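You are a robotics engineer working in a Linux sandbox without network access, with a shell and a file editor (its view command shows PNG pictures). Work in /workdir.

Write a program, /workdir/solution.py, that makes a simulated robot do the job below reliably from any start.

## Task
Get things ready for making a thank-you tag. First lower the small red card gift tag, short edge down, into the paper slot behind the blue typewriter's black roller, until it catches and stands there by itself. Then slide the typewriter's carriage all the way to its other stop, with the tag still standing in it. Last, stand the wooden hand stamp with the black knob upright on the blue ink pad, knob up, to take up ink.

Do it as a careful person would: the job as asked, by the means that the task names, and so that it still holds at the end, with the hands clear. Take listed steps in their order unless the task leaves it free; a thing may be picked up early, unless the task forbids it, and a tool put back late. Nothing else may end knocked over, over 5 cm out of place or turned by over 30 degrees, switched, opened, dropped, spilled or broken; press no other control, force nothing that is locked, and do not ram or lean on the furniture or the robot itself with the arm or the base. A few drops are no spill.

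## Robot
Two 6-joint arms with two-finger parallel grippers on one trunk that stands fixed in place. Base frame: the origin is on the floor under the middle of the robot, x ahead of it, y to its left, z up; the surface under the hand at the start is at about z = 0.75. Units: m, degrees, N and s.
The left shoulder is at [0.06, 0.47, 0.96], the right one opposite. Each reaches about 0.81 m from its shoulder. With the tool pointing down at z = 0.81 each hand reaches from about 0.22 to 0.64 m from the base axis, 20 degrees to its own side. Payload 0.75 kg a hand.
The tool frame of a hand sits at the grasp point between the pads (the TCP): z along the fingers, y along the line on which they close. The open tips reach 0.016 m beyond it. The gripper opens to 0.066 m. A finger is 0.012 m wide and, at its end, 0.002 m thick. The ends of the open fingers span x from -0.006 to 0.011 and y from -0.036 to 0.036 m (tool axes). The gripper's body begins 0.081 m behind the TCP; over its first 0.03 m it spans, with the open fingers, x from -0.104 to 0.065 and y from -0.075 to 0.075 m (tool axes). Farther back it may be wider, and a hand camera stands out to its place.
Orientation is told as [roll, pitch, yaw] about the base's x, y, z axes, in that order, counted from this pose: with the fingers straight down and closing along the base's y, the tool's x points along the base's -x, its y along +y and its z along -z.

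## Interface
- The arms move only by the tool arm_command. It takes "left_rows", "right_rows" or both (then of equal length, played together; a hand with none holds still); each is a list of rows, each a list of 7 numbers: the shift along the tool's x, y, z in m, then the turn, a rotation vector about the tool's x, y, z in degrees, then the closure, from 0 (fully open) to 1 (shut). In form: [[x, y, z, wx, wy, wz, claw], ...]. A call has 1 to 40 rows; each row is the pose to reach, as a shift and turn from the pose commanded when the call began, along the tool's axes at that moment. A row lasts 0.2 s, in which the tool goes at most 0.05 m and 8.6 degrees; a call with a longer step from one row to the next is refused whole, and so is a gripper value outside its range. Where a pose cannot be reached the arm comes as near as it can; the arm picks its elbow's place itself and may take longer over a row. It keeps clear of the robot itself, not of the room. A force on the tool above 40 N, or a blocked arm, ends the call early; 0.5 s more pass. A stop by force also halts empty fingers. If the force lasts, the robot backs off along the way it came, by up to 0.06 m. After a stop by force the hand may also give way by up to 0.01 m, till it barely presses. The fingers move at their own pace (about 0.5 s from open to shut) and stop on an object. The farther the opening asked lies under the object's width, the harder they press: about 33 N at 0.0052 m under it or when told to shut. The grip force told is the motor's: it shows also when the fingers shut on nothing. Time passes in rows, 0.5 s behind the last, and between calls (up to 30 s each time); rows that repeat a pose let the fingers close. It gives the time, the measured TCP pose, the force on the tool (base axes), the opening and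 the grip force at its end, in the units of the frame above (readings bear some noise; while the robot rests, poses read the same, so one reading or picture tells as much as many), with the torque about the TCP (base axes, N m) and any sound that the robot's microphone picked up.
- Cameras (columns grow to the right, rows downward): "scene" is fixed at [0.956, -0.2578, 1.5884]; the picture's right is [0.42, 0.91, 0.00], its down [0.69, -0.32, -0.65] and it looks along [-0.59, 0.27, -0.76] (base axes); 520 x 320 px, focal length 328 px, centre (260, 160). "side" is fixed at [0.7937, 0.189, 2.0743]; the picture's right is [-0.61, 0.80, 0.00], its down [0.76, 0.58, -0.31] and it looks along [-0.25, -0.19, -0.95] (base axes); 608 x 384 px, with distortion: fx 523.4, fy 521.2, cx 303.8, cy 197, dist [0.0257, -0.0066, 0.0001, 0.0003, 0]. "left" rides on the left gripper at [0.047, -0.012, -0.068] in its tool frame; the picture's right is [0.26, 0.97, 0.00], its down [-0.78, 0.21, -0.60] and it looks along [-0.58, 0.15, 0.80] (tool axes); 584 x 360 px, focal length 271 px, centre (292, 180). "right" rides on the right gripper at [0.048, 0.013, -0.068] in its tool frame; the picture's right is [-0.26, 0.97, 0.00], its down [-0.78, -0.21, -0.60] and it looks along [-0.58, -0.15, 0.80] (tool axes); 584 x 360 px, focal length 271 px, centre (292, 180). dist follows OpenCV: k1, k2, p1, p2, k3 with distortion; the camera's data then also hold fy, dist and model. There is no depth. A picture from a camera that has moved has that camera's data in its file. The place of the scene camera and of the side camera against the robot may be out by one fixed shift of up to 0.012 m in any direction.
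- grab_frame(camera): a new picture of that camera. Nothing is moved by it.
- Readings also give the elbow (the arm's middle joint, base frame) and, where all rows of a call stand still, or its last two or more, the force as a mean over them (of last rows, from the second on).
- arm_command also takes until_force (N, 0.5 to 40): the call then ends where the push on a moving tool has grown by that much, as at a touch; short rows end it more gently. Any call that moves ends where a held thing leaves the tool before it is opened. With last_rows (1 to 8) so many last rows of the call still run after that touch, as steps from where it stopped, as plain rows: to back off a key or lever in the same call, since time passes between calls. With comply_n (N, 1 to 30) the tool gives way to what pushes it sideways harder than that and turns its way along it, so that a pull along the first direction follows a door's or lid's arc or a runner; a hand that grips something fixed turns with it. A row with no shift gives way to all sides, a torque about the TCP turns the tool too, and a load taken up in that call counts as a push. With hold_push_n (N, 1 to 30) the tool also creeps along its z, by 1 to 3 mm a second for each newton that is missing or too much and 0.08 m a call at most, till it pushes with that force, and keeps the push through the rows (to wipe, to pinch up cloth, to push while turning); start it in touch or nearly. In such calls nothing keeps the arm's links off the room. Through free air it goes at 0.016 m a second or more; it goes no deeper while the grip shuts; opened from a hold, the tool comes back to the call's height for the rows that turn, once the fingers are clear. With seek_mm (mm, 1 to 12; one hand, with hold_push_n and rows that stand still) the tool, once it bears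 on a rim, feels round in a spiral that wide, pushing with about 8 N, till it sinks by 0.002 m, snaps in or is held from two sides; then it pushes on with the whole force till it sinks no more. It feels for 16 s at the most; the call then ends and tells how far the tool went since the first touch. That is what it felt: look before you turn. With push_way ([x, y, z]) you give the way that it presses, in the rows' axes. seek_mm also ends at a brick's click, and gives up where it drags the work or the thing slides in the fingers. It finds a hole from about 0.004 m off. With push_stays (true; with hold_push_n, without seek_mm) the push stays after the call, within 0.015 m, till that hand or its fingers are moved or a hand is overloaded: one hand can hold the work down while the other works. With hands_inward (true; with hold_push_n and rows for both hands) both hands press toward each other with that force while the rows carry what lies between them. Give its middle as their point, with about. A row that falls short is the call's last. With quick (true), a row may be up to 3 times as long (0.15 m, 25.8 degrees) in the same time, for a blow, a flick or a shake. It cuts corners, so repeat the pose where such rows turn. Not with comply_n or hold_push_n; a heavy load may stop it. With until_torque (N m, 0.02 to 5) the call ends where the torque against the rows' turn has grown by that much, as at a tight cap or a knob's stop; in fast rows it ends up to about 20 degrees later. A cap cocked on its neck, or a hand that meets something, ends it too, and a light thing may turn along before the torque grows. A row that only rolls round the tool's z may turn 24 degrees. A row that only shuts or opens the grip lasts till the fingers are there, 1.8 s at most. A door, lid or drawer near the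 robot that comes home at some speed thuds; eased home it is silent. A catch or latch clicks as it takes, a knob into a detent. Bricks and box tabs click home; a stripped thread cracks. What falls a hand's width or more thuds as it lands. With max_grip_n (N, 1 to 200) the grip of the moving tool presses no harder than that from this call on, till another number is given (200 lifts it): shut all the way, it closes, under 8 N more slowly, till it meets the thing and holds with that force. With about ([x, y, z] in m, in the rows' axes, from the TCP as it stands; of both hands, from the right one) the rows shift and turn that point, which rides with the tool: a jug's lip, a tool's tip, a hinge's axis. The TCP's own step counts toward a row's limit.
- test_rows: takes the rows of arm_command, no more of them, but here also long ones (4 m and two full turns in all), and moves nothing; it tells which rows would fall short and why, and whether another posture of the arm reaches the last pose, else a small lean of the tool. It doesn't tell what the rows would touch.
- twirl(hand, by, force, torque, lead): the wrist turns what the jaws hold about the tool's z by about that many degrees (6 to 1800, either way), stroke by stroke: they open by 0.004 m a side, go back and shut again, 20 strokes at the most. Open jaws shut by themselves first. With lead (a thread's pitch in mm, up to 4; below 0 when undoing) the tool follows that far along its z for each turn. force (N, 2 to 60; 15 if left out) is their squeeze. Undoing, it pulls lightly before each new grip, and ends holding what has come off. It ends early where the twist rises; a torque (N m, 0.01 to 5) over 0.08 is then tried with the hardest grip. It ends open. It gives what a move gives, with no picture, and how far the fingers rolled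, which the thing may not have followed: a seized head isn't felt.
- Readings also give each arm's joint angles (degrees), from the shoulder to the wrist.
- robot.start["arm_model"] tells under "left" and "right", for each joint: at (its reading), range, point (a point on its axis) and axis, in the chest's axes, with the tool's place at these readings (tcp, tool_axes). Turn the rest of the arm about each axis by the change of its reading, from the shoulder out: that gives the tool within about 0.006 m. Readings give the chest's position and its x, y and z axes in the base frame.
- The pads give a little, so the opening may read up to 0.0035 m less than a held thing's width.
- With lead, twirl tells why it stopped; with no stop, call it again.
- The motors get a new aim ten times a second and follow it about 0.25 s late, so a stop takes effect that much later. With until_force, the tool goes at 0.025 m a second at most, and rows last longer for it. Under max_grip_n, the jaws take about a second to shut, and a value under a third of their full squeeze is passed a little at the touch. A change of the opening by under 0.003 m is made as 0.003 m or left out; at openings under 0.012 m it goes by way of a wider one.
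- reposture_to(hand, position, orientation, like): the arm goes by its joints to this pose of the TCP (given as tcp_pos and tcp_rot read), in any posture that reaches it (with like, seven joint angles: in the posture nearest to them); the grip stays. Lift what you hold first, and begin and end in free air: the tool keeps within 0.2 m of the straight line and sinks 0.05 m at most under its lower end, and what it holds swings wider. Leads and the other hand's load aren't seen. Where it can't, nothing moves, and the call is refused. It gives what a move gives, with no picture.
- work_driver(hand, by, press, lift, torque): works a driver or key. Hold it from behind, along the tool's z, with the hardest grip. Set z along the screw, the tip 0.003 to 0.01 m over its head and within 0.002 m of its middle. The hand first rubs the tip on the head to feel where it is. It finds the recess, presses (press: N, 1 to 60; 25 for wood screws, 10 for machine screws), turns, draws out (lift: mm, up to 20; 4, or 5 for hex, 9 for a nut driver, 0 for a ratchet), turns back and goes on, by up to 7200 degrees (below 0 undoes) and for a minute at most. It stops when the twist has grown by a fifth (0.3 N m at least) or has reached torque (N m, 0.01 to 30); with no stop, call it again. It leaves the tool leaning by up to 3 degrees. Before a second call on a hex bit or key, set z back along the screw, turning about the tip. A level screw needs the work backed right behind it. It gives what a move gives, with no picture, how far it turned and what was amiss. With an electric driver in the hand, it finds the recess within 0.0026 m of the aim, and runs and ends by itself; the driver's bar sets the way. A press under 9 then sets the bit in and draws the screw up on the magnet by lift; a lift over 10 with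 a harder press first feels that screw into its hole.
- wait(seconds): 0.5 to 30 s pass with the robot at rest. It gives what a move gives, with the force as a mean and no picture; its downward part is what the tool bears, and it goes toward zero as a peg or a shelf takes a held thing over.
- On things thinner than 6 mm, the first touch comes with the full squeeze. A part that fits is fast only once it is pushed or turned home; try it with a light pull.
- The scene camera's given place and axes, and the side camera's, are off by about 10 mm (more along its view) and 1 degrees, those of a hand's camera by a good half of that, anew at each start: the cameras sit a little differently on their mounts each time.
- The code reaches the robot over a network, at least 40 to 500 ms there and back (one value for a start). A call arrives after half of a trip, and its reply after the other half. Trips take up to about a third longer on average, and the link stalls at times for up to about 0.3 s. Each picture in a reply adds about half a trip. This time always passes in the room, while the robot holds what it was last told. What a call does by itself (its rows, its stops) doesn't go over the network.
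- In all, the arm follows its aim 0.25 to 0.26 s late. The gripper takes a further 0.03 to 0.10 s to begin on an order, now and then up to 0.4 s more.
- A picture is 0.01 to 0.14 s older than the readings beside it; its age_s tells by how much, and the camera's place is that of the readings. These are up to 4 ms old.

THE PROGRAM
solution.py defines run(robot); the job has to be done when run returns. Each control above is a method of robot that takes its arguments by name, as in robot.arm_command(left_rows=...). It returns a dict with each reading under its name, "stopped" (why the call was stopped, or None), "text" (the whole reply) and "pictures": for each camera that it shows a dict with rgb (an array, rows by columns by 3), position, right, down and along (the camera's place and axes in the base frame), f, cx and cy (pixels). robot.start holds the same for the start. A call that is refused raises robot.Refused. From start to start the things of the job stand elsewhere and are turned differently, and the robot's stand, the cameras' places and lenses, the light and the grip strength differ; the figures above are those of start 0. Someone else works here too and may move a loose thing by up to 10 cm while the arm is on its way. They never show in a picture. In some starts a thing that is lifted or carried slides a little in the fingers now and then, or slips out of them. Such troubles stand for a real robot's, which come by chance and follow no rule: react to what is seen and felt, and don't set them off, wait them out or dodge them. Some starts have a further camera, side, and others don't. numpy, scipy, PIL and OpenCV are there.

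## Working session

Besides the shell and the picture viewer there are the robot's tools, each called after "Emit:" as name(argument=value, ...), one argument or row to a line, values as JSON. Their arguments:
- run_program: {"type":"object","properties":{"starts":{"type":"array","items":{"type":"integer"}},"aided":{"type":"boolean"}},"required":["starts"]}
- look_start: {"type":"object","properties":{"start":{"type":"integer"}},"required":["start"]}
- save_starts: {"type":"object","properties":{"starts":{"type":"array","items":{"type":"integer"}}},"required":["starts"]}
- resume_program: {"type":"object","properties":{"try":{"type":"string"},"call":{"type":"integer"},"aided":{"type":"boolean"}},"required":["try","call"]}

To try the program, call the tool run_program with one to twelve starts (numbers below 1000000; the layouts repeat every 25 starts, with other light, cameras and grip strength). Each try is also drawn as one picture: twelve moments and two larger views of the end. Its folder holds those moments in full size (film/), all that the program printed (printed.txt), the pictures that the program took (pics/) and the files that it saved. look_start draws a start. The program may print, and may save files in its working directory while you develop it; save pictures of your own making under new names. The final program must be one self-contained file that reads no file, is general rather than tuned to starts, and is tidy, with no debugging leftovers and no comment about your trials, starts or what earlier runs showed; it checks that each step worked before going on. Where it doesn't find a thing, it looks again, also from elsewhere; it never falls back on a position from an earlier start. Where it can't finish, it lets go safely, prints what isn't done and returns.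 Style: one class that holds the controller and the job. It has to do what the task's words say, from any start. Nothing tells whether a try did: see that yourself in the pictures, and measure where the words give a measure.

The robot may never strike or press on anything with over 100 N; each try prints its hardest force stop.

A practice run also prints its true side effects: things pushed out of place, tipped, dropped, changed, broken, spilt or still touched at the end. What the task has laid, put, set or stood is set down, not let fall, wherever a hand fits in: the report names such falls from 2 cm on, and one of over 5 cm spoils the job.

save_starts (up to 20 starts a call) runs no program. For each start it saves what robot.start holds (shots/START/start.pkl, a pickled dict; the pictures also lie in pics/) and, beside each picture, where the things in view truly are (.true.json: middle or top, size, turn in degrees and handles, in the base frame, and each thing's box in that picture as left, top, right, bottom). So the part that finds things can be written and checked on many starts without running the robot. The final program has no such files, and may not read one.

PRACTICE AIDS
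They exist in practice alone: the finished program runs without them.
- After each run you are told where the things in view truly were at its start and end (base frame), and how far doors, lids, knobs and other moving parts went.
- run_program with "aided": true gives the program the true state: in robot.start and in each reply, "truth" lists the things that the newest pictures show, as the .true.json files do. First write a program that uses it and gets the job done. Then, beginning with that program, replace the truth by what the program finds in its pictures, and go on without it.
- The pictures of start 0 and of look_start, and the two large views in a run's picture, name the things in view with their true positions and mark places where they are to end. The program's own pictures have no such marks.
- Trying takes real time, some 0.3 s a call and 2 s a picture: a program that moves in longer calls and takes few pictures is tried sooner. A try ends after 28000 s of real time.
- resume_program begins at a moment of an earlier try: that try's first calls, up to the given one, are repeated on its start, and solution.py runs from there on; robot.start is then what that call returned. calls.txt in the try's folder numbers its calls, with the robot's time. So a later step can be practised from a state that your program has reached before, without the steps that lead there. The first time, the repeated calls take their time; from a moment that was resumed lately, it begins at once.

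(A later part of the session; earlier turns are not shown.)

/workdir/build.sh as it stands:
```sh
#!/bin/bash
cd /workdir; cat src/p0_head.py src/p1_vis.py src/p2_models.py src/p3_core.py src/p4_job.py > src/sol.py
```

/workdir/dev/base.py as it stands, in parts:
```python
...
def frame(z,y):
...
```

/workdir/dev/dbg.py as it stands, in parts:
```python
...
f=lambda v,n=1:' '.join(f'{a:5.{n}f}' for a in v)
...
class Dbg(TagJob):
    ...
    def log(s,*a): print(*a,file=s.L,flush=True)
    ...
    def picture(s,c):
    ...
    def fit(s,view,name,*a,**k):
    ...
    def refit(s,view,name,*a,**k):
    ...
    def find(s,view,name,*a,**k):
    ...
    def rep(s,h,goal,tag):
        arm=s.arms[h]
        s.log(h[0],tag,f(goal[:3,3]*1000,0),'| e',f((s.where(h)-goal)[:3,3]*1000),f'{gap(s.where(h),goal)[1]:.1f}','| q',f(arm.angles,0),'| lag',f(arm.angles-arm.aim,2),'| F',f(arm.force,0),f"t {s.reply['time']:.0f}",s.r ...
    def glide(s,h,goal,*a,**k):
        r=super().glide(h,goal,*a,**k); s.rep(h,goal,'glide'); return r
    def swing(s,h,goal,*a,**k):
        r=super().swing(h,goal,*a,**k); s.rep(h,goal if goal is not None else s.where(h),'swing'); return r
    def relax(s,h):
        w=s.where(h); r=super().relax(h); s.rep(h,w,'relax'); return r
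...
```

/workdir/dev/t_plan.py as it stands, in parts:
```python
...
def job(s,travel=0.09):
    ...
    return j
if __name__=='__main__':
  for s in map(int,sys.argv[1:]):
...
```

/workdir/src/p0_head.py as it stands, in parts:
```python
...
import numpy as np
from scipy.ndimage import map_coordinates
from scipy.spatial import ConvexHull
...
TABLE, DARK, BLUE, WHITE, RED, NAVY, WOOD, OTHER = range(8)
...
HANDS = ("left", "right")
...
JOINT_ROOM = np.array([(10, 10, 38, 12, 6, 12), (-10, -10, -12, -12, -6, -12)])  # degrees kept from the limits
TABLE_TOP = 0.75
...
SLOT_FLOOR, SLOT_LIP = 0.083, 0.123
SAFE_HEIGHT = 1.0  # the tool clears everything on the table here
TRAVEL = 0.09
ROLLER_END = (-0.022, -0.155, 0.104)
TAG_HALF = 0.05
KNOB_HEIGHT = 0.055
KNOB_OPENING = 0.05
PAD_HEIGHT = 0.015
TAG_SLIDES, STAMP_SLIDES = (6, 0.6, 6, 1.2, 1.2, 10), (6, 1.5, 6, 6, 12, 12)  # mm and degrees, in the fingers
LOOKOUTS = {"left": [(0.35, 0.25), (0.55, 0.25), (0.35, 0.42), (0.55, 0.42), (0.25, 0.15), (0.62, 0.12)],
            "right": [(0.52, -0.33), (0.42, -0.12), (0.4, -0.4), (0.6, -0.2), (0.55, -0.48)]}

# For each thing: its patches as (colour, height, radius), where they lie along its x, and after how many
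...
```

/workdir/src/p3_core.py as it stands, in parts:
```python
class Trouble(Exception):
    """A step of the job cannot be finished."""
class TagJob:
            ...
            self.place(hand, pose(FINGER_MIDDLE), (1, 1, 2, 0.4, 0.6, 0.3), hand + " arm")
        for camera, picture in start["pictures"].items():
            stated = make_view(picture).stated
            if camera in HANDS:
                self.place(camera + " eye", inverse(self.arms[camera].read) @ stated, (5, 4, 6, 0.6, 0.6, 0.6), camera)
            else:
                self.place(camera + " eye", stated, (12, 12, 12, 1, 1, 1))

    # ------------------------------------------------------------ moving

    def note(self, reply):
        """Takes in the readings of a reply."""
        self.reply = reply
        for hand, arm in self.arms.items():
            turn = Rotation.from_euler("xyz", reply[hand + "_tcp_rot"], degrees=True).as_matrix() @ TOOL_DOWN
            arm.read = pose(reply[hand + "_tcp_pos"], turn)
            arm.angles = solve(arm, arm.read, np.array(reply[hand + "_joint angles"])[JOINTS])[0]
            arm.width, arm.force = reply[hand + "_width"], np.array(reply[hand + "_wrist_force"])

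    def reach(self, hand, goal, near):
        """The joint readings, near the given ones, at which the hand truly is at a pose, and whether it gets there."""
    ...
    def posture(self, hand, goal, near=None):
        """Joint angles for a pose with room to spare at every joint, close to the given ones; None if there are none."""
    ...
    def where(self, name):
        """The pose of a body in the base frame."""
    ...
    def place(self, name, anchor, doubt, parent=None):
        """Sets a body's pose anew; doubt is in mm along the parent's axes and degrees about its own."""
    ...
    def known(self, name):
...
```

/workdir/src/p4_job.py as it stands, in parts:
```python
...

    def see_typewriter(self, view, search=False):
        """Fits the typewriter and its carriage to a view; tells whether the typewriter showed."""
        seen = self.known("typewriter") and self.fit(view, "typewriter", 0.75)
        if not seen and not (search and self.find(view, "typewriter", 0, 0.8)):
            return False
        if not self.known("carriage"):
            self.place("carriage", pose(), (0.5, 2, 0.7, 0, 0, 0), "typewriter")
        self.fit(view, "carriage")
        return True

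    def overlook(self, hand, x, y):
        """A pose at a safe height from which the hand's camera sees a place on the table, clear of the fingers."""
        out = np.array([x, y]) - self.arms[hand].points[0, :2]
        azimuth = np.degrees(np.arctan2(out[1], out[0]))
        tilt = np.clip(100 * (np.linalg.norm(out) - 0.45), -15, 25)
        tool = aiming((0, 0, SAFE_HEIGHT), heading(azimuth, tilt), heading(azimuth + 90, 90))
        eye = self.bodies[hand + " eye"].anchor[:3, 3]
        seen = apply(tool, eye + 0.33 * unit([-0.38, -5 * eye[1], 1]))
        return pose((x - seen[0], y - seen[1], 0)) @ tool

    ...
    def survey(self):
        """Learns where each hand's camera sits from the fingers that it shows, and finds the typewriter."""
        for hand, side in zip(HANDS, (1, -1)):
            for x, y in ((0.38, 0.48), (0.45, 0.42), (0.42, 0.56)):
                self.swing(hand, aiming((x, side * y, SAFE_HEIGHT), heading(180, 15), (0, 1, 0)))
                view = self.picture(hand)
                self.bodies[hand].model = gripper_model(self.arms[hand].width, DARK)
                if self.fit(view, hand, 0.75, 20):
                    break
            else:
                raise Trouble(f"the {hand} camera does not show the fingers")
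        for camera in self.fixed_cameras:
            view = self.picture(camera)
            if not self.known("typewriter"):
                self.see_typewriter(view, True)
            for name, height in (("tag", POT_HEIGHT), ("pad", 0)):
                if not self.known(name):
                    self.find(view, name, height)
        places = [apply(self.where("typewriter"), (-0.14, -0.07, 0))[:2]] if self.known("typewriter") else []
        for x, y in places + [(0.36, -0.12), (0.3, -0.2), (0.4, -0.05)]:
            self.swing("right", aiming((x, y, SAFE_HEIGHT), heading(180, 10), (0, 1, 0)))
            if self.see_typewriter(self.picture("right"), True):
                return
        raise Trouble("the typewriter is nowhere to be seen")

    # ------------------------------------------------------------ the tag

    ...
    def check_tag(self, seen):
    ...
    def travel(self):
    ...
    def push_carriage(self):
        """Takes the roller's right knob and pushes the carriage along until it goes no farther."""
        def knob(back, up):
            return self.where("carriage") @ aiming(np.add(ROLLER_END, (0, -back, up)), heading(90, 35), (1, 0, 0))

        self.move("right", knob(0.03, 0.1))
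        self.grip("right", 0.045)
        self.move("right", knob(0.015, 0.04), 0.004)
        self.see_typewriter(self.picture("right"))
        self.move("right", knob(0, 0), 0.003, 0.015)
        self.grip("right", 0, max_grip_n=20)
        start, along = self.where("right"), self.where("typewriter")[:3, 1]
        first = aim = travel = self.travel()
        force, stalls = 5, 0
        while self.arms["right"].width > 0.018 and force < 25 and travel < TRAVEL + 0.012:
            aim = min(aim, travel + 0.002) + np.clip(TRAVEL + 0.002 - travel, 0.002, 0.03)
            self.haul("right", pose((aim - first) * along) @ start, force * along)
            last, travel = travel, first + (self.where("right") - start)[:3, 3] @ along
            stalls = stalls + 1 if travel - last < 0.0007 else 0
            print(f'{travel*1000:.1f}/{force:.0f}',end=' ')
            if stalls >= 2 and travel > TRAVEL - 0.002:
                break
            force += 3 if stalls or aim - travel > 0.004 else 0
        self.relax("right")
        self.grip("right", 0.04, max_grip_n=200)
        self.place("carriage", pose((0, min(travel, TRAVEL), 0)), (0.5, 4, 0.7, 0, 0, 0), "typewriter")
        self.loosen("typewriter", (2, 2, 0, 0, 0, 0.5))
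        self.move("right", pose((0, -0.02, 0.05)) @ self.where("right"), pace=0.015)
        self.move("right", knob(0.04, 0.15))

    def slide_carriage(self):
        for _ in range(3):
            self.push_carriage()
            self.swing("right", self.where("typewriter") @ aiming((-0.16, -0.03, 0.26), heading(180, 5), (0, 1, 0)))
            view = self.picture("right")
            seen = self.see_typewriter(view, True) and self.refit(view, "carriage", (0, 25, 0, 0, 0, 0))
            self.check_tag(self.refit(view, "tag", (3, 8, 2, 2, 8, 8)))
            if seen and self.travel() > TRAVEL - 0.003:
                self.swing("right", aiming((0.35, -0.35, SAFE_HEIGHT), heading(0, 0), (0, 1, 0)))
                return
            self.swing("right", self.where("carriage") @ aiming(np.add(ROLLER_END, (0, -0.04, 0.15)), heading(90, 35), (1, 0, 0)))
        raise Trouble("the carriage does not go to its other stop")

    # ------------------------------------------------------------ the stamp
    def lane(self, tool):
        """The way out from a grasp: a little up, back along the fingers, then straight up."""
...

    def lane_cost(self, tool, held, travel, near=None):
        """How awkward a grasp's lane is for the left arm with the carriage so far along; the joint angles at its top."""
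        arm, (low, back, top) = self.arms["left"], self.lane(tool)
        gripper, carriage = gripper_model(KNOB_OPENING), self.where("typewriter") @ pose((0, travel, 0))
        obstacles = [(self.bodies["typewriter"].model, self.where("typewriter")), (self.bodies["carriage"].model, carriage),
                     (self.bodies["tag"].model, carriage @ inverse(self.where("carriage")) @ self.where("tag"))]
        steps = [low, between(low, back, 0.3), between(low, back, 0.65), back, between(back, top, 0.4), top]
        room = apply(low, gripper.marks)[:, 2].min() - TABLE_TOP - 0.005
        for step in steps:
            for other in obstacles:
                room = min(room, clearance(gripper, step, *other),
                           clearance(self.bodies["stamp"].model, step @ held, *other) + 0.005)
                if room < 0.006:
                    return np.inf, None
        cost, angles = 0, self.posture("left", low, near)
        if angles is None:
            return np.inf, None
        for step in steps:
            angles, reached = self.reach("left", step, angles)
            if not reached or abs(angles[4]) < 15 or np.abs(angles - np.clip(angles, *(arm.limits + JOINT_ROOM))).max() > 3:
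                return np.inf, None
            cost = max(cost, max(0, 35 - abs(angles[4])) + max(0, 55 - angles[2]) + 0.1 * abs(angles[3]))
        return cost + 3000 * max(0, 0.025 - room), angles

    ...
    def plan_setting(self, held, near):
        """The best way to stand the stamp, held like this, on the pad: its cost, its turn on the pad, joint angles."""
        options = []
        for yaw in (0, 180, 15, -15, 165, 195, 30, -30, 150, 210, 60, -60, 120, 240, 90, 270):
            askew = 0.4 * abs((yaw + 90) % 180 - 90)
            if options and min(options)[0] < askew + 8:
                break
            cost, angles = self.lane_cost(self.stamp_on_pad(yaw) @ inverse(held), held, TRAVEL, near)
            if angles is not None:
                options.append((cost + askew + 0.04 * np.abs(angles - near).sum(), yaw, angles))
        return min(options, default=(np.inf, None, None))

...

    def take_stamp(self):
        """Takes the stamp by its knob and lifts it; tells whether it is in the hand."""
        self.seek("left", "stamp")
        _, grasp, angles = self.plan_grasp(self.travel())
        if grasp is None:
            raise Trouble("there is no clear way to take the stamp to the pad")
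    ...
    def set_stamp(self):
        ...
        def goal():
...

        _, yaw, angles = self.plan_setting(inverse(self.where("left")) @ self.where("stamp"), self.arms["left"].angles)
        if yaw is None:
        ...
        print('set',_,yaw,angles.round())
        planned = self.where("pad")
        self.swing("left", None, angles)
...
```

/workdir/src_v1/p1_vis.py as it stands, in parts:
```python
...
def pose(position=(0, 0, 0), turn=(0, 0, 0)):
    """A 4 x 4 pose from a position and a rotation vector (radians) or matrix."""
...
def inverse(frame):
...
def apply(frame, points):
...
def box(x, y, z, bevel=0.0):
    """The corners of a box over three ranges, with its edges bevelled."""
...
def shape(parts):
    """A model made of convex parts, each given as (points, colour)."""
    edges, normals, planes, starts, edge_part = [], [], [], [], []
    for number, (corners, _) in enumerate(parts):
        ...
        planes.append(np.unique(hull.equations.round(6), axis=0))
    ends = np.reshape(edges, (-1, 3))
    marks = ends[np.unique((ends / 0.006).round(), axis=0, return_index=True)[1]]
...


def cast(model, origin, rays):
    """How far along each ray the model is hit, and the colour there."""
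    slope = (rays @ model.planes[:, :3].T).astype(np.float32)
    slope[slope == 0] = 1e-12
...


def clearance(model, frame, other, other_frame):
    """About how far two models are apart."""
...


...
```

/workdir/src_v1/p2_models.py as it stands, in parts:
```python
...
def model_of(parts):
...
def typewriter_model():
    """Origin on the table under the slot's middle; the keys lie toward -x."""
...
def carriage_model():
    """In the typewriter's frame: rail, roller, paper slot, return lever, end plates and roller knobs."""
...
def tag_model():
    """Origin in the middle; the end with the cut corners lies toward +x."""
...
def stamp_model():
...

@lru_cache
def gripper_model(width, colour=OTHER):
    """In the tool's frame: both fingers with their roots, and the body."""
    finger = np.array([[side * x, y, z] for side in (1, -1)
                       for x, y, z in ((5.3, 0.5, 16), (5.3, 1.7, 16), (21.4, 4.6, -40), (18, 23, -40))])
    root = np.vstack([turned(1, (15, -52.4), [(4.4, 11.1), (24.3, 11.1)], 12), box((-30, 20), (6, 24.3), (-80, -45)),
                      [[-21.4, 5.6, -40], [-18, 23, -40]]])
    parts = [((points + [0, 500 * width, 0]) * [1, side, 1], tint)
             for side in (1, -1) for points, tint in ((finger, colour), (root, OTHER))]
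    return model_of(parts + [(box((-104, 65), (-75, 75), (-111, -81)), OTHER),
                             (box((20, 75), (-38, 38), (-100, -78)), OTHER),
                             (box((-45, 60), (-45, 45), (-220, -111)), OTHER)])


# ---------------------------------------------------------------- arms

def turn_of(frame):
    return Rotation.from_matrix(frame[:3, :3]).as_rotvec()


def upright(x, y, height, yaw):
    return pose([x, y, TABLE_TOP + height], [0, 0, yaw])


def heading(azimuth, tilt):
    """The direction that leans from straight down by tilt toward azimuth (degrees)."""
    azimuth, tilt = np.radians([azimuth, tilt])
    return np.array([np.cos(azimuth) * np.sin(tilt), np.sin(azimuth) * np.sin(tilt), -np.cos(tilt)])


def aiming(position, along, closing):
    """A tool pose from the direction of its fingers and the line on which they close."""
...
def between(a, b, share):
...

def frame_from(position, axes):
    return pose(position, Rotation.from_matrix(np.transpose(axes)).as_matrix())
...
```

View /tmp/m.jpg

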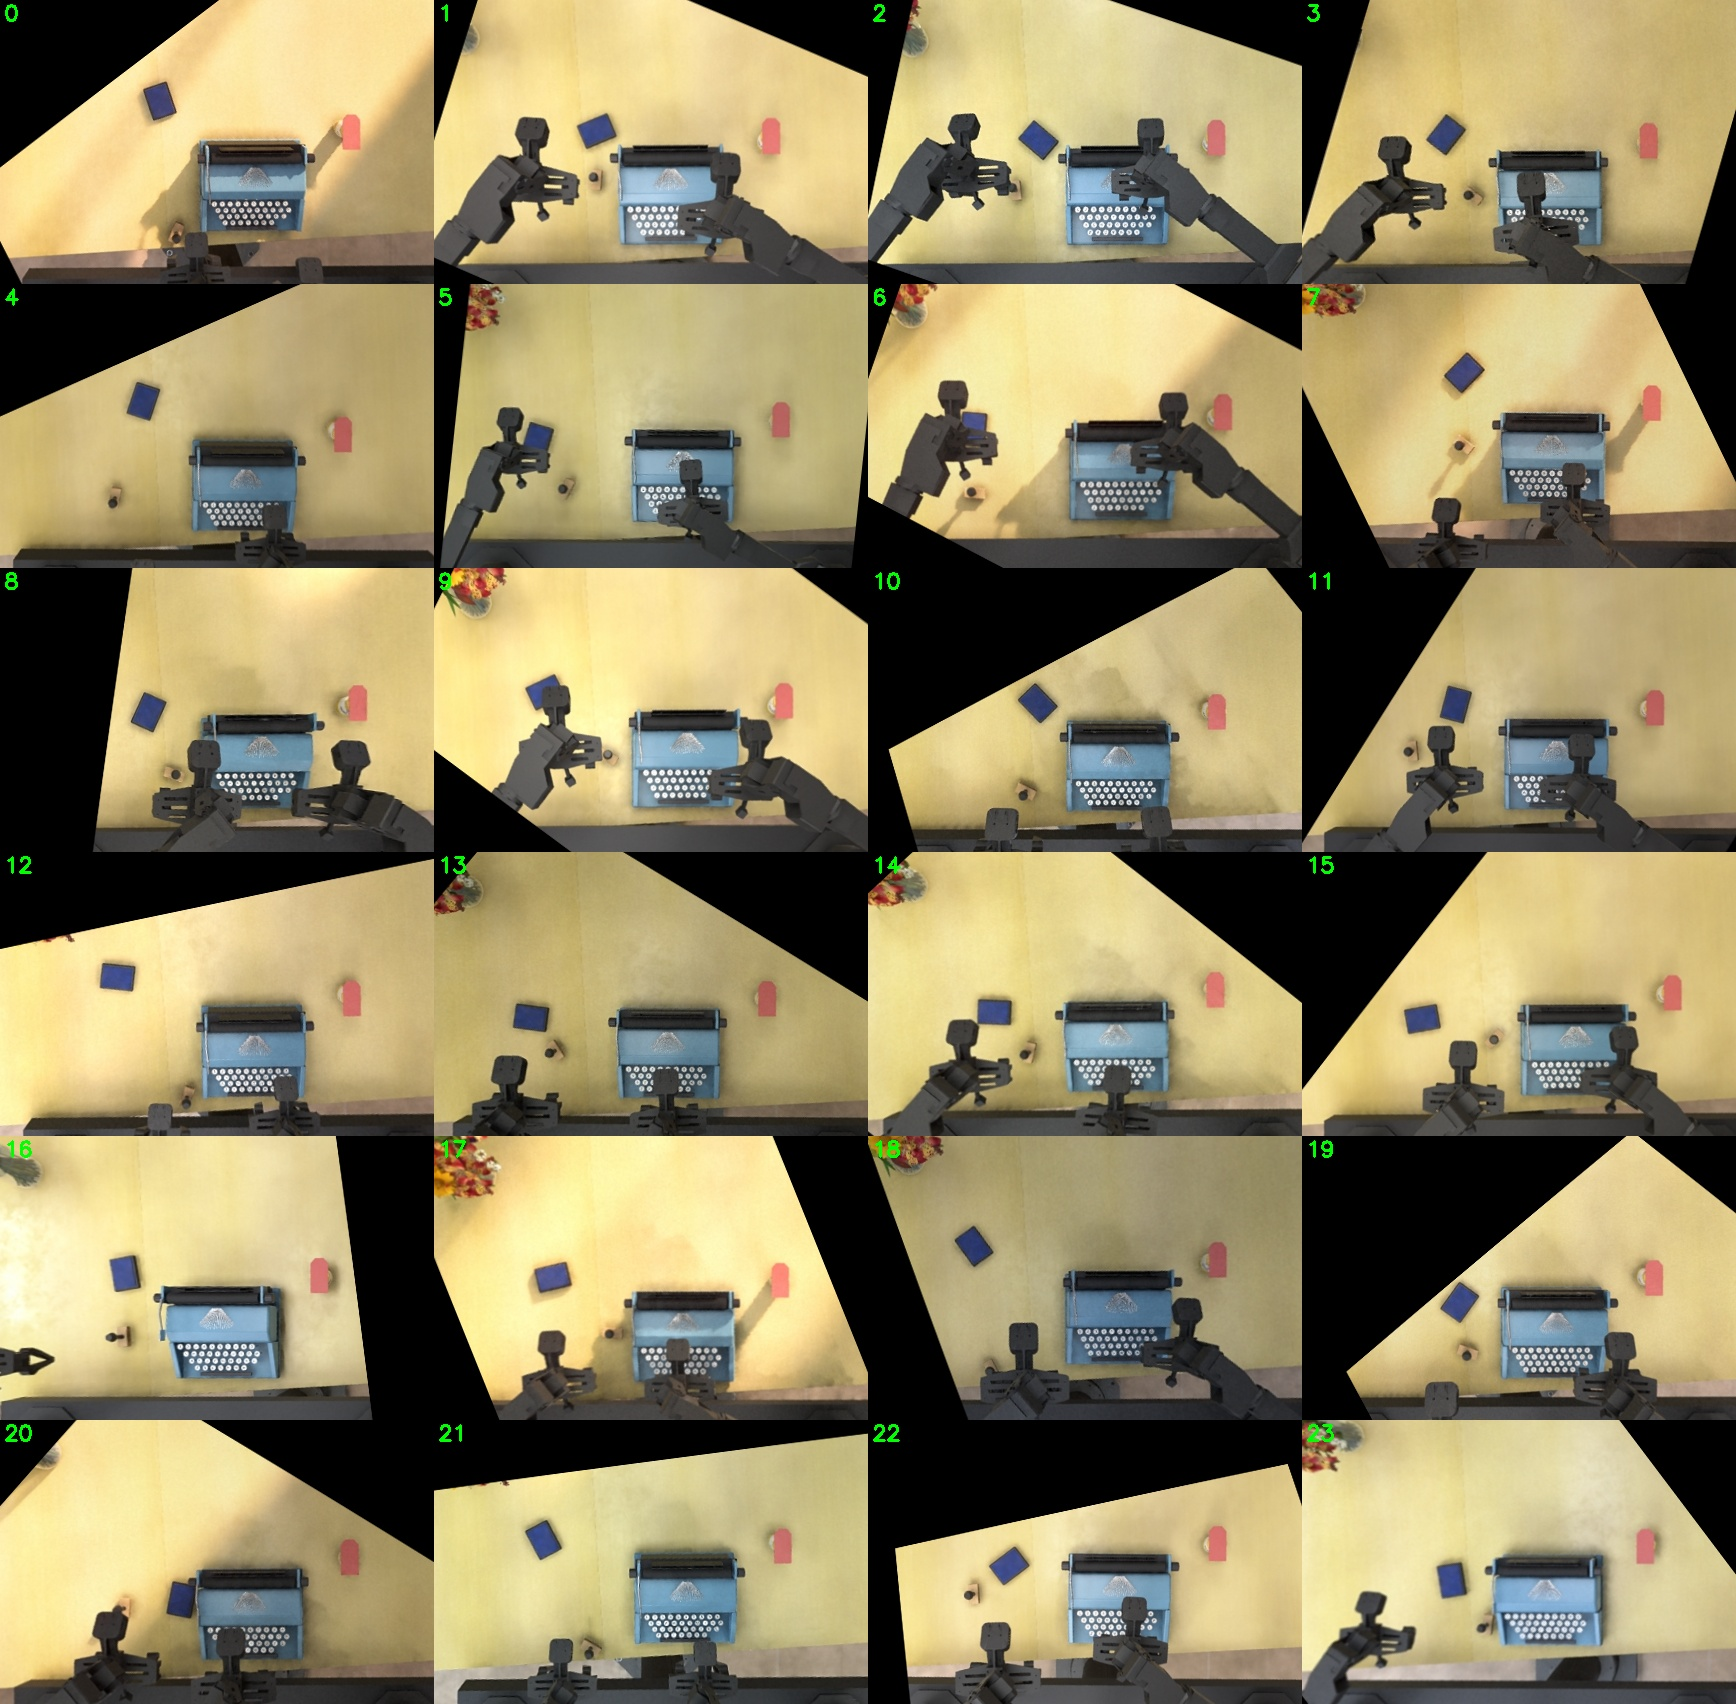

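```bash
cd /workdir && python3 - <<'EOF'
def sub(path,a,b,n=1):
    s=open(path).read(); assert s.count(a)==1,(path,a,s.count(a)); open(path,'w').write(s.replace(a,b))
def cut(path,a,b,new):
    s=open(path).read(); i=s.index(a); k=s.index(b,i); open(path,'w').write(s[:i]+new+s[k:])
V='src/p1_vis.py'
sub(V,"edges, normals, planes, starts, edge_part = [], [], [], [], []","edges, normals, planes, starts, edge_part, faces = [], [], [], [], [], []")
cut(V,"    ends = np.reshape(edges","\n\ndef cast",'''        faces.extend(corners[hull.simplices])
    return SimpleNamespace(edges=np.array(edges), normals=np.array(normals), edge_part=np.array(edge_part),
                           planes=np.vstack(planes), starts=np.array(starts), faces=faces,
                           colours=np.array([colour for _, colour in parts]))
''')
cut(V,"def clearance","\n\n# ------",'''def skin(model, spacing):
    """Points all over a model's surface."""
    points = []
    for face in model.faces:
        count = int(np.linalg.norm(face - np.roll(face, 1, axis=0), axis=1).max() / spacing) + 1
        i, j = np.triu_indices(count + 1)
        points.append(np.c_[i, j - i, count - j] @ face / count)
    points = np.vstack(points)
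    return points[np.unique((points / spacing).round(), axis=0, return_index=True)[1]]


def distance_to(points, cell=0.003):
    """A function that tells how near some other points come to these, up to about 0.04 m."""
    low = points.min(axis=0) - 14 * cell
    cells = np.rint((points - low) / cell).astype(int)
    free = np.ones(cells.max(axis=0) + 15, bool)
    free[tuple(cells.T)] = False
    field = distance_transform_edt(free, cell)
    return lambda others: map_coordinates(field, (others - low).T / cell, order=0, mode="nearest").min()
''')
sub('src/p0_head.py',"import map_coordinates","import distance_transform_edt, map_coordinates")
s=open('src/p2_models.py').read().rstrip('\n')+'''


@lru_cache
def hand_skin():
    """Points on the open gripper and round its camera, in the tool's frame."""
    camera = model_of([(box((32, 62), (-27, 27), (-83, -55), 6), OTHER)])
    return np.vstack([skin(model, 0.008) for model in (gripper_model(KNOB_OPENING), camera)])


@lru_cache
def stamp_skin():
    return skin(stamp_model(), 0.008)


@lru_cache
def room_by_typewriter(travel):
    """Like distance_to, in the typewriter's frame, with the carriage so far along and the tag standing in it."""
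    tag = apply(pose((0, 0, SLOT_FLOOR + TAG_HALF), (0, np.pi / 2, 0)), skin(tag_model(), 0.003))
    carried = np.vstack([skin(carriage_model(), 0.003), tag]) + (0, travel, 0)
    return distance_to(np.vstack([skin(typewriter_model(), 0.003), carried]))


@lru_cache
def overhang_costs():
    """For each turn of the stamp on the pad and each spot: the cost of coming near the rim of the felt."""
    sides = np.abs([np.cos(TURNS), np.sin(TURNS)]).T @ [[0.028, 0.013], [0.013, 0.028]]
    margin = ((0.045, 0.032) - sides[:, None] - np.abs(PAD_SPOTS)).min(axis=2)
    return np.where(margin > 0, 1500 * np.maximum(0.01 - margin, 0), np.inf) + 600 * np.linalg.norm(PAD_SPOTS, axis=1)
'''
open('src/p2_models.py','w').write(s)
sub('src/p0_head.py',"PAD_HEIGHT = 0.015\n","""PAD_HEIGHT = 0.015
PAD_SPOTS = [(x, y) for x in (0, 0.013, -0.013) for y in (0, 0.013, -0.013)]
TURNS = np.radians(np.arange(0, 360, 15))
KNOB_TILTS = (0, 20, -20, 35, -35, -45, -52)  # degrees; below 0 the hand's camera is on the upper side
""")
J='src/p4_job.py'
cut(J,"    def lane_cost","    def take_stamp",'''    def crowding(self, tool, held, travel):
        """The cost of how near a grasp's lane leads past the typewriter, with the carriage so far along."""
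        low, back, top = (inverse(self.where("typewriter")) @ step for step in self.lane(tool))
        steps = [low, between(low, back, 0.3), between(low, back, 0.65), back, between(back, top, 0.3)]
        distance, room = room_by_typewriter(travel), np.inf
        for step in steps:
            hand = apply(step, hand_skin())
            room = min(room, hand[:, 2].min() - 0.01, distance(hand), distance(apply(step @ held, stamp_skin())) + 0.006)
            if room < 0.008:
                return np.inf
        return 3000 * max(0, 0.025 - room)

    def strain(self, tool):
        """The cost of how awkward a grasp's lane is for the left arm, and the joint angles at the lane's top."""
        arm, cost, angles = self.arms["left"], 0, self.posture("left", tool)
        if angles is None:
            return np.inf, arm.angles
        for step in self.lane(tool):
            last, (angles, reached) = angles, self.reach("left", step, angles)
            beyond = np.abs(angles - np.clip(angles, *(arm.limits + JOINT_ROOM))).max()
            if not reached or angles[4] * np.sign(last[4]) < 15 or beyond > 3:
                return np.inf, arm.angles
            cost = max(cost, max(0, 35 - abs(angles[4])) + max(0, 55 - angles[2]) + 0.1 * abs(angles[3]))
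        return cost, angles

    def stamp_on_pad(self, turn, spot=(0, 0)):
        return self.where("pad") @ pose((*spot, PAD_HEIGHT), (0, 0, turn))

    def settings(self, held):
        """For each turn on the pad of the stamp, held like this: the cost of each spot, and the joint angles."""
        costs, postures = np.full((len(TURNS), len(PAD_SPOTS)), np.inf), []
        for row, turn in zip(costs, TURNS):
            strain, angles = self.strain(self.stamp_on_pad(turn) @ inverse(held))
            if strain < np.inf:
                row[:] = [strain + self.crowding(self.stamp_on_pad(turn, spot) @ inverse(held), held, TRAVEL)
                          for spot in PAD_SPOTS]
            postures.append(angles)
        return costs, np.array(postures)

    def plan_grasp(self, travel):
        """The best grasp on the stamp's knob, the way to the pad included: its cost, pose and joint angles."""
        best = (np.inf, None, None)
        for tilt in KNOB_TILTS:
            if best[0] < abs(tilt) + 15:
                break
            first = aiming((0, 0, KNOB_HEIGHT), heading(0, tilt), (0, 1, 0))
            costs, postures = self.settings(inverse(first))
            for k, turn in enumerate(TURNS if costs.min() + abs(tilt) < best[0] else ()):
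                grasp = pose(turn=(0, 0, turn)) @ first
                tool = self.where("stamp") @ grasp
                strain, angles = self.strain(tool)
                onward = costs + np.roll(overhang_costs(), k, axis=0) + swing_cost(postures, angles)[:, None]
                cost = (abs(tilt) + strain + self.crowding(tool, inverse(grasp), travel) + onward.min()
                        + swing_cost(self.arms["left"].angles, angles))
                if cost < best[0]:
                    best = (cost, grasp, angles)
        return best

    def plan_setting(self):
        """The best pose on the pad for the stamp as it is held, and the joint angles atop its lane."""
        held = inverse(self.where("left")) @ self.where("stamp")
        costs, postures = self.settings(held)
        costs += overhang_costs() + swing_cost(postures, self.arms["left"].angles)[:, None]
        if costs.min() == np.inf:
            raise Trouble("there is no clear way to the pad")
        turn, spot = np.unravel_index(costs.argmin(), costs.shape)
        standing = self.stamp_on_pad(TURNS[turn], PAD_SPOTS[spot])
        angles = self.reach("left", self.lane(standing @ inverse(held))[2], postures[turn])[0]
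        return inverse(self.where("pad")) @ standing, angles

''')
sub(J,"self.plan_grasp(self.travel())","self.plan_grasp(TRAVEL if self.travel() > TRAVEL / 2 else 0)")
cut(J,"        _, yaw, angles = self.plan_setting","        planned = self.where(\"pad\")","        standing, angles = self.plan_setting()\n")
s=open(J).read().replace('self.stamp_on_pad(yaw)','self.where("pad") @ standing'); open(J,'w').write(s)
sub('src/p3_core.py',"def frame_from",'''def swing_cost(angles, others):
    return 0.04 * np.abs(angles - others).sum(axis=-1)


def frame_from''')
s=open('dev/t_plan.py').read()
i=s.index("if __name__")
open('dev/t_plan.py','w').write(s[:i]+'''def desc(j,b):
    if b[1] is None: return 'inf'
    T=j.where('stamp')@b[1]; z=T[:3,2]
    return f'{b[0]:5.1f} tilt {np.degrees(np.arccos(-z[2]))*-np.sign(T[2,0]):4.0f} az {np.degrees(np.arctan2(z[1],z[0])):4.0f}'
if __name__=='__main__':
  for s in map(int,sys.argv[1:]):
    j=job(s); t=time.time()
    a=j.plan_grasp(0.09); b=j.plan_grasp(0); c=a if a[0]<b[0]+15 else b; out=''
    if c[1] is not None:
        j.arms['left'].angles=c[2]; j.place('stamp',inverse(c[1]),(0,)*6,'left'); st,q=j.plan_setting()
        out=f'spot {st[:2,3]*1000} yaw {np.degrees(turn_of(st)[2]):.0f} q {c[2].round()} {q.round()}'
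        j=job(s)
    print(f'{s:2d} {time.time()-t:4.1f}s',desc(j,a),'|',desc(j,b),out.replace('  ',' '),flush=True)
''')
EOF
./build.sh; export OMP_NUM_THREADS=1 OPENBLAS_NUM_THREADS=1; (python3 dev/t_plan.py $(seq 0 12) > /tmp/a.txt 2>&1 &  python3 dev/t_plan.py $(seq 13 24) > /tmp/b.txt 2>&1; wait); cat /tmp/a.txt /tmp/b.txt
```

```text
Traceback (most recent call last):
  File "/workdir/dev/t_plan.py", line 20, in <module>
    try: j.plan_grasp(0.09); j.plan_grasp(0)
         ~~~~~~~~~~~~^^^^^^
  File "/workdir/src/sol.py", line 1062, in plan_grasp
    onward = costs + np.roll(overhang_costs(), k, axis=0) + swing_cost(postures, angles)[:, None]
                                                            ^^^^^^^^^^
NameError: name 'swing_cost' is not defined
Traceback (most recent call last):
  File "/workdir/dev/t_plan.py", line 20, in <module>
    try: j.plan_grasp(0.09); j.plan_grasp(0)
         ~~~~~~~~~~~~^^^^^^
  File "/workdir/src/sol.py", line 1062, in plan_grasp
    onward = costs + np.roll(overhang_costs(), k, axis=0) + swing_cost(postures, angles)[:, None]
                                                            ^^^^^^^^^^
NameError: name 'swing_cost' is not definedTraceback (most recent call last):
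  File "<stdin>", line 144, in <module>
  File "<stdin>", line 2, in sub
AssertionError: ('src/p3_core.py', 'def frame_from', 0)
```

```bash
cd /workdir && grep -n "def frame_from" src/p*.py; tail -5 src/p2_models.py; head -12 src/p3_core.py; grep -n "^# ----" src/p*.py
```

```text
src/p2_models.py:130:def frame_from(position, axes):
def overhang_costs():
    """For each turn of the stamp on the pad and each spot: the cost of coming near the rim of the felt."""
    sides = np.abs([np.cos(TURNS), np.sin(TURNS)]).T @ [[0.028, 0.013], [0.013, 0.028]]
    margin = ((0.045, 0.032) - sides[:, None] - np.abs(PAD_SPOTS)).min(axis=2)
    return np.where(margin > 0, 1500 * np.maximum(0.01 - margin, 0), np.inf) + 600 * np.linalg.norm(PAD_SPOTS, axis=1)

class Trouble(Exception):
    """A step of the job cannot be finished."""


class TagJob:
    """Moves the arms, keeps track of where everything is, and does the job."""

    def __init__(self, robot):
        self.robot = robot
        start = robot.start
        chest = frame_from(start["chest position"], start["chest axes"])
src/p1_vis.py:3:# ---------------------------------------------------------------- geometry
src/p1_vis.py:97:# ---------------------------------------------------------------- pictures
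src/p2_models.py:27:# ---------------------------------------------------------------- the things' shapes (mm)
src/p2_models.py:98:# ---------------------------------------------------------------- arms
```

```bash
cd /workdir && python3 - <<'EOF'
s=open('src/p2_models.py').read()
i=s.index('@lru_cache\ndef hand_skin'); tail=s[i:]; s=s[:i].rstrip('\n')+'\n'
k=s.index('# ---------------------------------------------------------------- arms')
s=s[:k]+tail+'\n\n'+s[k:]+'\n'
s=s.replace("def frame_from",'''def swing_cost(angles, others):
    return 0.04 * np.abs(angles - others).sum(axis=-1)


def frame_from''')
open('src/p2_models.py','w').write(s)
s=open('dev/t_plan.py').read()
i=s.index("if __name__")
open('dev/t_plan.py','w').write(s[:i]+'''def desc(j,b):
    if b[1] is None: return 'inf'
    T=j.where('stamp')@b[1]; z=T[:3,2]
    return f'{b[0]:5.1f} tilt {np.degrees(np.arccos(min(1,-z[2])))*-np.sign(T[2,0]):4.0f} az {np.degrees(np.arctan2(z[1],z[0])):4.0f}'
if __name__=='__main__':
  for s in map(int,sys.argv[1:]):
    j=job(s); t=time.time()
    a=j.plan_grasp(0.09); b=j.plan_grasp(0); c=a if a[0]<b[0]+15 else b; out=''
    if c[1] is not None:
        j.arms['left'].angles=c[2]; j.place('stamp',inverse(c[1]),(0,)*6,'left'); st,q=j.plan_setting()
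        out=f'spot {(st[:2,3]*1000).round().astype(int)} yaw {np.degrees(turn_of(st)[2]):.0f} q {c[2].round().astype(int)} {q.round().astype(int)}'
    print(f'{s:2d} {time.time()-t:4.1f}s',desc(j:=job(s),a),'|',desc(j,b),' '.join(out.split()),flush=True)
''')
EOF
./build.sh; export OMP_NUM_THREADS=1 OPENBLAS_NUM_THREADS=1; (python3 dev/t_plan.py $(seq 0 12) > /tmp/a.txt 2>&1 &  python3 dev/t_plan.py $(seq 13 24) > /tmp/b.txt 2>&1; wait); cat /tmp/a.txt /tmp/b.txt
```

```text
 0  9.1s  59.3 tilt  -35 az -114 |  59.3 tilt  -35 az -114 spot [0 0] yaw -165 q [ 28 -4 114 37 71 82] [ 13 37 53 26 66 130]
 1  8.8s inf |  54.4 tilt  -20 az -110 spot [-13 0] yaw 90 q [22 14 86 20 80 88] [ 18 37 49 18 86 115]
 2 13.7s  73.4 tilt  -20 az -130 |  72.0 tilt  -35 az -145 spot [ 13 -13] yaw 0 q [20 13 87 19 87 68] [ 20 38 47 18 87 115]
 3  9.4s 113.2 tilt   35 az  -82 |  33.0 tilt   20 az  -97 spot [0 0] yaw 165 q [ 30 6 97 19 71 -72] [22 18 79 0 63 -1]
 4  4.8s  32.9 tilt  -20 az  156 |  32.9 tilt  -20 az  156 spot [0 0] yaw 165 q [27 9 93 1 98 3] [ 17 32 58 11 73 148]
 5  4.9s   5.5 tilt   -0 az    0 |   4.9 tilt   -0 az    0 spot [0 0] yaw -165 q [ 33 -6 108 0 78 21] [11 12 86 0 82 24]
 6  4.6s   9.4 tilt   -0 az    0 |   9.4 tilt   -0 az    0 spot [0 0] yaw 165 q [ 20 -16 118 0 78 0] [11 18 77 0 85 66]
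 7 12.1s  65.3 tilt   35 az  -83 |  53.8 tilt  -35 az -113 spot [0 0] yaw -45 q [ 14 7 99 36 65 -82] [ 16 32 61 19 57 -34]
 8 10.4s  81.2 tilt   35 az   10 |  13.1 tilt   -0 az    0 spot [0 0] yaw -15 q [ 47 8 92 0 81 -123] [ 25 32 55 0 93 -75]
 9  9.2s inf |  32.2 tilt   20 az  -90 spot [0 0] yaw 180 q [ 33 6 97 18 68 -63] [ 8 18 80 10 65 -30]
10  8.3s  74.0 tilt  -35 az -117 |  68.5 tilt  -35 az -162 spot [-13 0] yaw -135 q [ 19 -4 114 35 78 72] [12 34 59 35 81 98]
11  3.7s  21.6 tilt   -0 az    0 |  21.6 tilt   -0 az    0 spot [0 0] yaw -165 q [ 15 1 100 0 79 6] [25 40 41 0 99 10]
12  2.7s  31.4 tilt   -0 az    0 |  31.0 tilt   -0 az    0 spot [0 0] yaw -165 q [62 3 98 0 79 -3] [ 13 42 38 0 101 -113]
13  7.3s   4.8 tilt   -0 az    0 |   4.8 tilt   -0 az    0 spot [0 0] yaw -15 q [ 22 -3 105 0 78 10] [ 7 11 87 0 82 30]
14  7.1s  56.5 tilt   20 az  -88 |   6.8 tilt   -0 az    0 spot [0 0] yaw -15 q [41 6 94 0 80 28] [20 15 81 0 83 91]
15  8.5s 130.6 tilt  -52 az  -76 |  23.2 tilt   -0 az    0 spot [0 0] yaw 15 q [45 26 65 0 89 44] [18 13 85 0 82 -3]
16  3.1s  27.8 tilt   -0 az    0 |   6.8 tilt   -0 az    0 spot [0 0] yaw 180 q [ 27 -4 106 0 78 1] [17 32 55 0 93 -3]
17  7.4s inf |  32.0 tilt   20 az  -95 spot [0 0] yaw 15 q [ 33 6 96 19 69 -67] [ 5 17 81 17 72 -61]
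18  4.2s  34.8 tilt  -20 az  148 |  34.8 tilt  -20 az  148 spot [0 0] yaw 0 q [ 35 0 104 1 96 3] [ 7 27 66 6 68 161]
19  7.7s  81.6 tilt   20 az   -5 |  48.9 tilt  -20 az -170 spot [ 0 13] yaw 0 q [37 14 85 14 95 46] [19 16 83 20 77 99]
20  7.3s 140.0 tilt  -45 az  -78 | 140.0 tilt  -45 az  -78 spot [-13 13] yaw 0 q [-11 -8 123 48 72 72] [ 16 1 113 50 61 85]
21  4.5s  29.8 tilt   -0 az    0 |  29.8 tilt   -0 az    0 spot [0 0] yaw 165 q [ 49 -7 109 0 77 19] [ 10 41 39 0 100 113]
22  3.3s   6.0 tilt   -0 az    0 |   6.0 tilt   -0 az    0 spot [0 0] yaw -165 q [13 4 96 0 80 2] [ 23 27 63 0 90 -29]
23 10.9s  67.3 tilt  -20 az   69 |  34.0 tilt   20 az  -96 spot [0 0] yaw -165 q [ 39 4 99 18 67 -63] [ 20 8 94 16 65 -50]
24 10.1s  52.1 tilt  -20 az -109 |  52.1 tilt  -20 az -109 spot [0 0] yaw 0 q [23 13 87 20 79 90] [ 24 43 38 7 80 159]
```

```bash
cd /workdir && python3 - <<'EOF'
def sub(path,a,b,n=1):
    s=open(path).read(); assert s.count(a)==1,(path,a,s.count(a)); open(path,'w').write(s.replace(a,b))
def cut(path,a,b,new):
    s=open(path).read(); i=s.index(a); k=s.index(b,i); open(path,'w').write(s[:i]+new+s[k:])
J='src/p4_job.py'
cut(J,"    def see_typewriter","    def overlook",'''    def see_typewriter(self, view, search=False):
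        """Fits the typewriter and its carriage to a view; tells whether the typewriter showed."""
        seen = self.known("typewriter") and self.fit(view, "typewriter", 0.85 if search else 0.78)
        if not seen and not (search and self.find(view, "typewriter", 0, 0.8)):
            return False
        if not self.known("carriage"):
            self.place("carriage", pose(), (0.5, 2, 0.7, 0, 0, 0), "typewriter")
        self.fit(view, "carriage")
        return True

''')
cut(J,"        places = [apply(self.where(\"typewriter\"), (-0.14","    # ------------------------------------------------------------ the tag",'''        for hand, side in zip(HANDS, (1, -1)):
            self.calibrate(hand, side)

    def calibrate(self, hand, side):
        """Looks at the typewriter from two postures, which tells how far the arm's joint readings are off."""
        sightings = 0
        for x, y, azimuth, tilt in ((-0.15, 0.07, 180, 10), (-0.1, 0.2, -90, 20), (-0.18, 0.12, 180, 0),
                                    (-0.05, 0.17, -130, 25), (-0.2, 0.03, 180, 15)):
            frame = self.where("typewriter") if self.known("typewriter") else upright(0.5, -0.05, 0, 0)
            closing = (0, 1, 0) if azimuth == 180 else heading(side * azimuth + 90, 90)
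            goal = frame @ aiming((x, side * y, SAFE_HEIGHT - TABLE_TOP), heading(side * azimuth, tilt), closing)
            if self.posture(hand, goal) is not None:
                self.swing(hand, goal)
                sightings += self.see_typewriter(self.picture(hand), True)
            if sightings == 2:
                return self.park(hand)
        if not sightings:
            raise Trouble("the typewriter is nowhere to be seen")
        self.park(hand)

    def park(self, hand):
        self.swing(hand, aiming((0.38, 0.42 if hand == "left" else -0.42, SAFE_HEIGHT), heading(0, 0), (0, 1, 0)))

''')
sub(J,"force += 3 if stalls or aim - travel > 0.004 else 0","force += 3 if (stalls or aim - travel > 0.004) and travel < TRAVEL - 0.002 else 0")
cut(J,"            self.push_carriage()\n            self.swing","        raise Trouble(\"the carriage does not",'''            self.push_carriage()
            view = self.picture("right")
            self.see_typewriter(view)
            self.check_tag(self.refit(view, "tag", (3, 8, 2, 2, 8, 8)))
            self.swing("right", self.where("typewriter") @ aiming((-0.16, -0.03, 0.26), heading(180, 5), (0, 1, 0)))
            view = self.picture("right")
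            seen = self.see_typewriter(view, True) and self.refit(view, "carriage", (0, 25, 0, 0, 0, 0))
            if seen and self.travel() > TRAVEL - 0.003:
                return self.park("right")
            self.swing("right", self.where("carriage") @ aiming(np.add(ROLLER_END, (0, -0.04, 0.15)), heading(90, 35), (1, 0, 0)))
''')
s=open('dev/dbg.py').read()
s=s.replace("    def relax(","""    def plan_grasp(s,t):
        b=super().plan_grasp(t); T=s.where('stamp')@b[1] if b[1] is not None else None
        s.log('PLAN',t,round(b[0],1),T is not None and (round(np.degrees(np.arccos(min(1,-T[2,2])))*-np.sign(T[2,0])),f(b[2],0))); return b
    def relax(""").replace("'| F',f(arm.force,0),f\"t","'| F',f(arm.force,0),('M '+f(s.reply[h+'_torque'],2)) if tag=='haul' else '',f\"t").replace("s.reply['stopped'] or '')\n    def glide","(s.reply['stopped'] or '')[:70])\n    def glide")
open('dev/dbg.py','w').write(s)
EOF
./build.sh; cat solution.py
```

```text
import sys; sys.path.insert(0,'/workdir/dev')
from dbg import run
```

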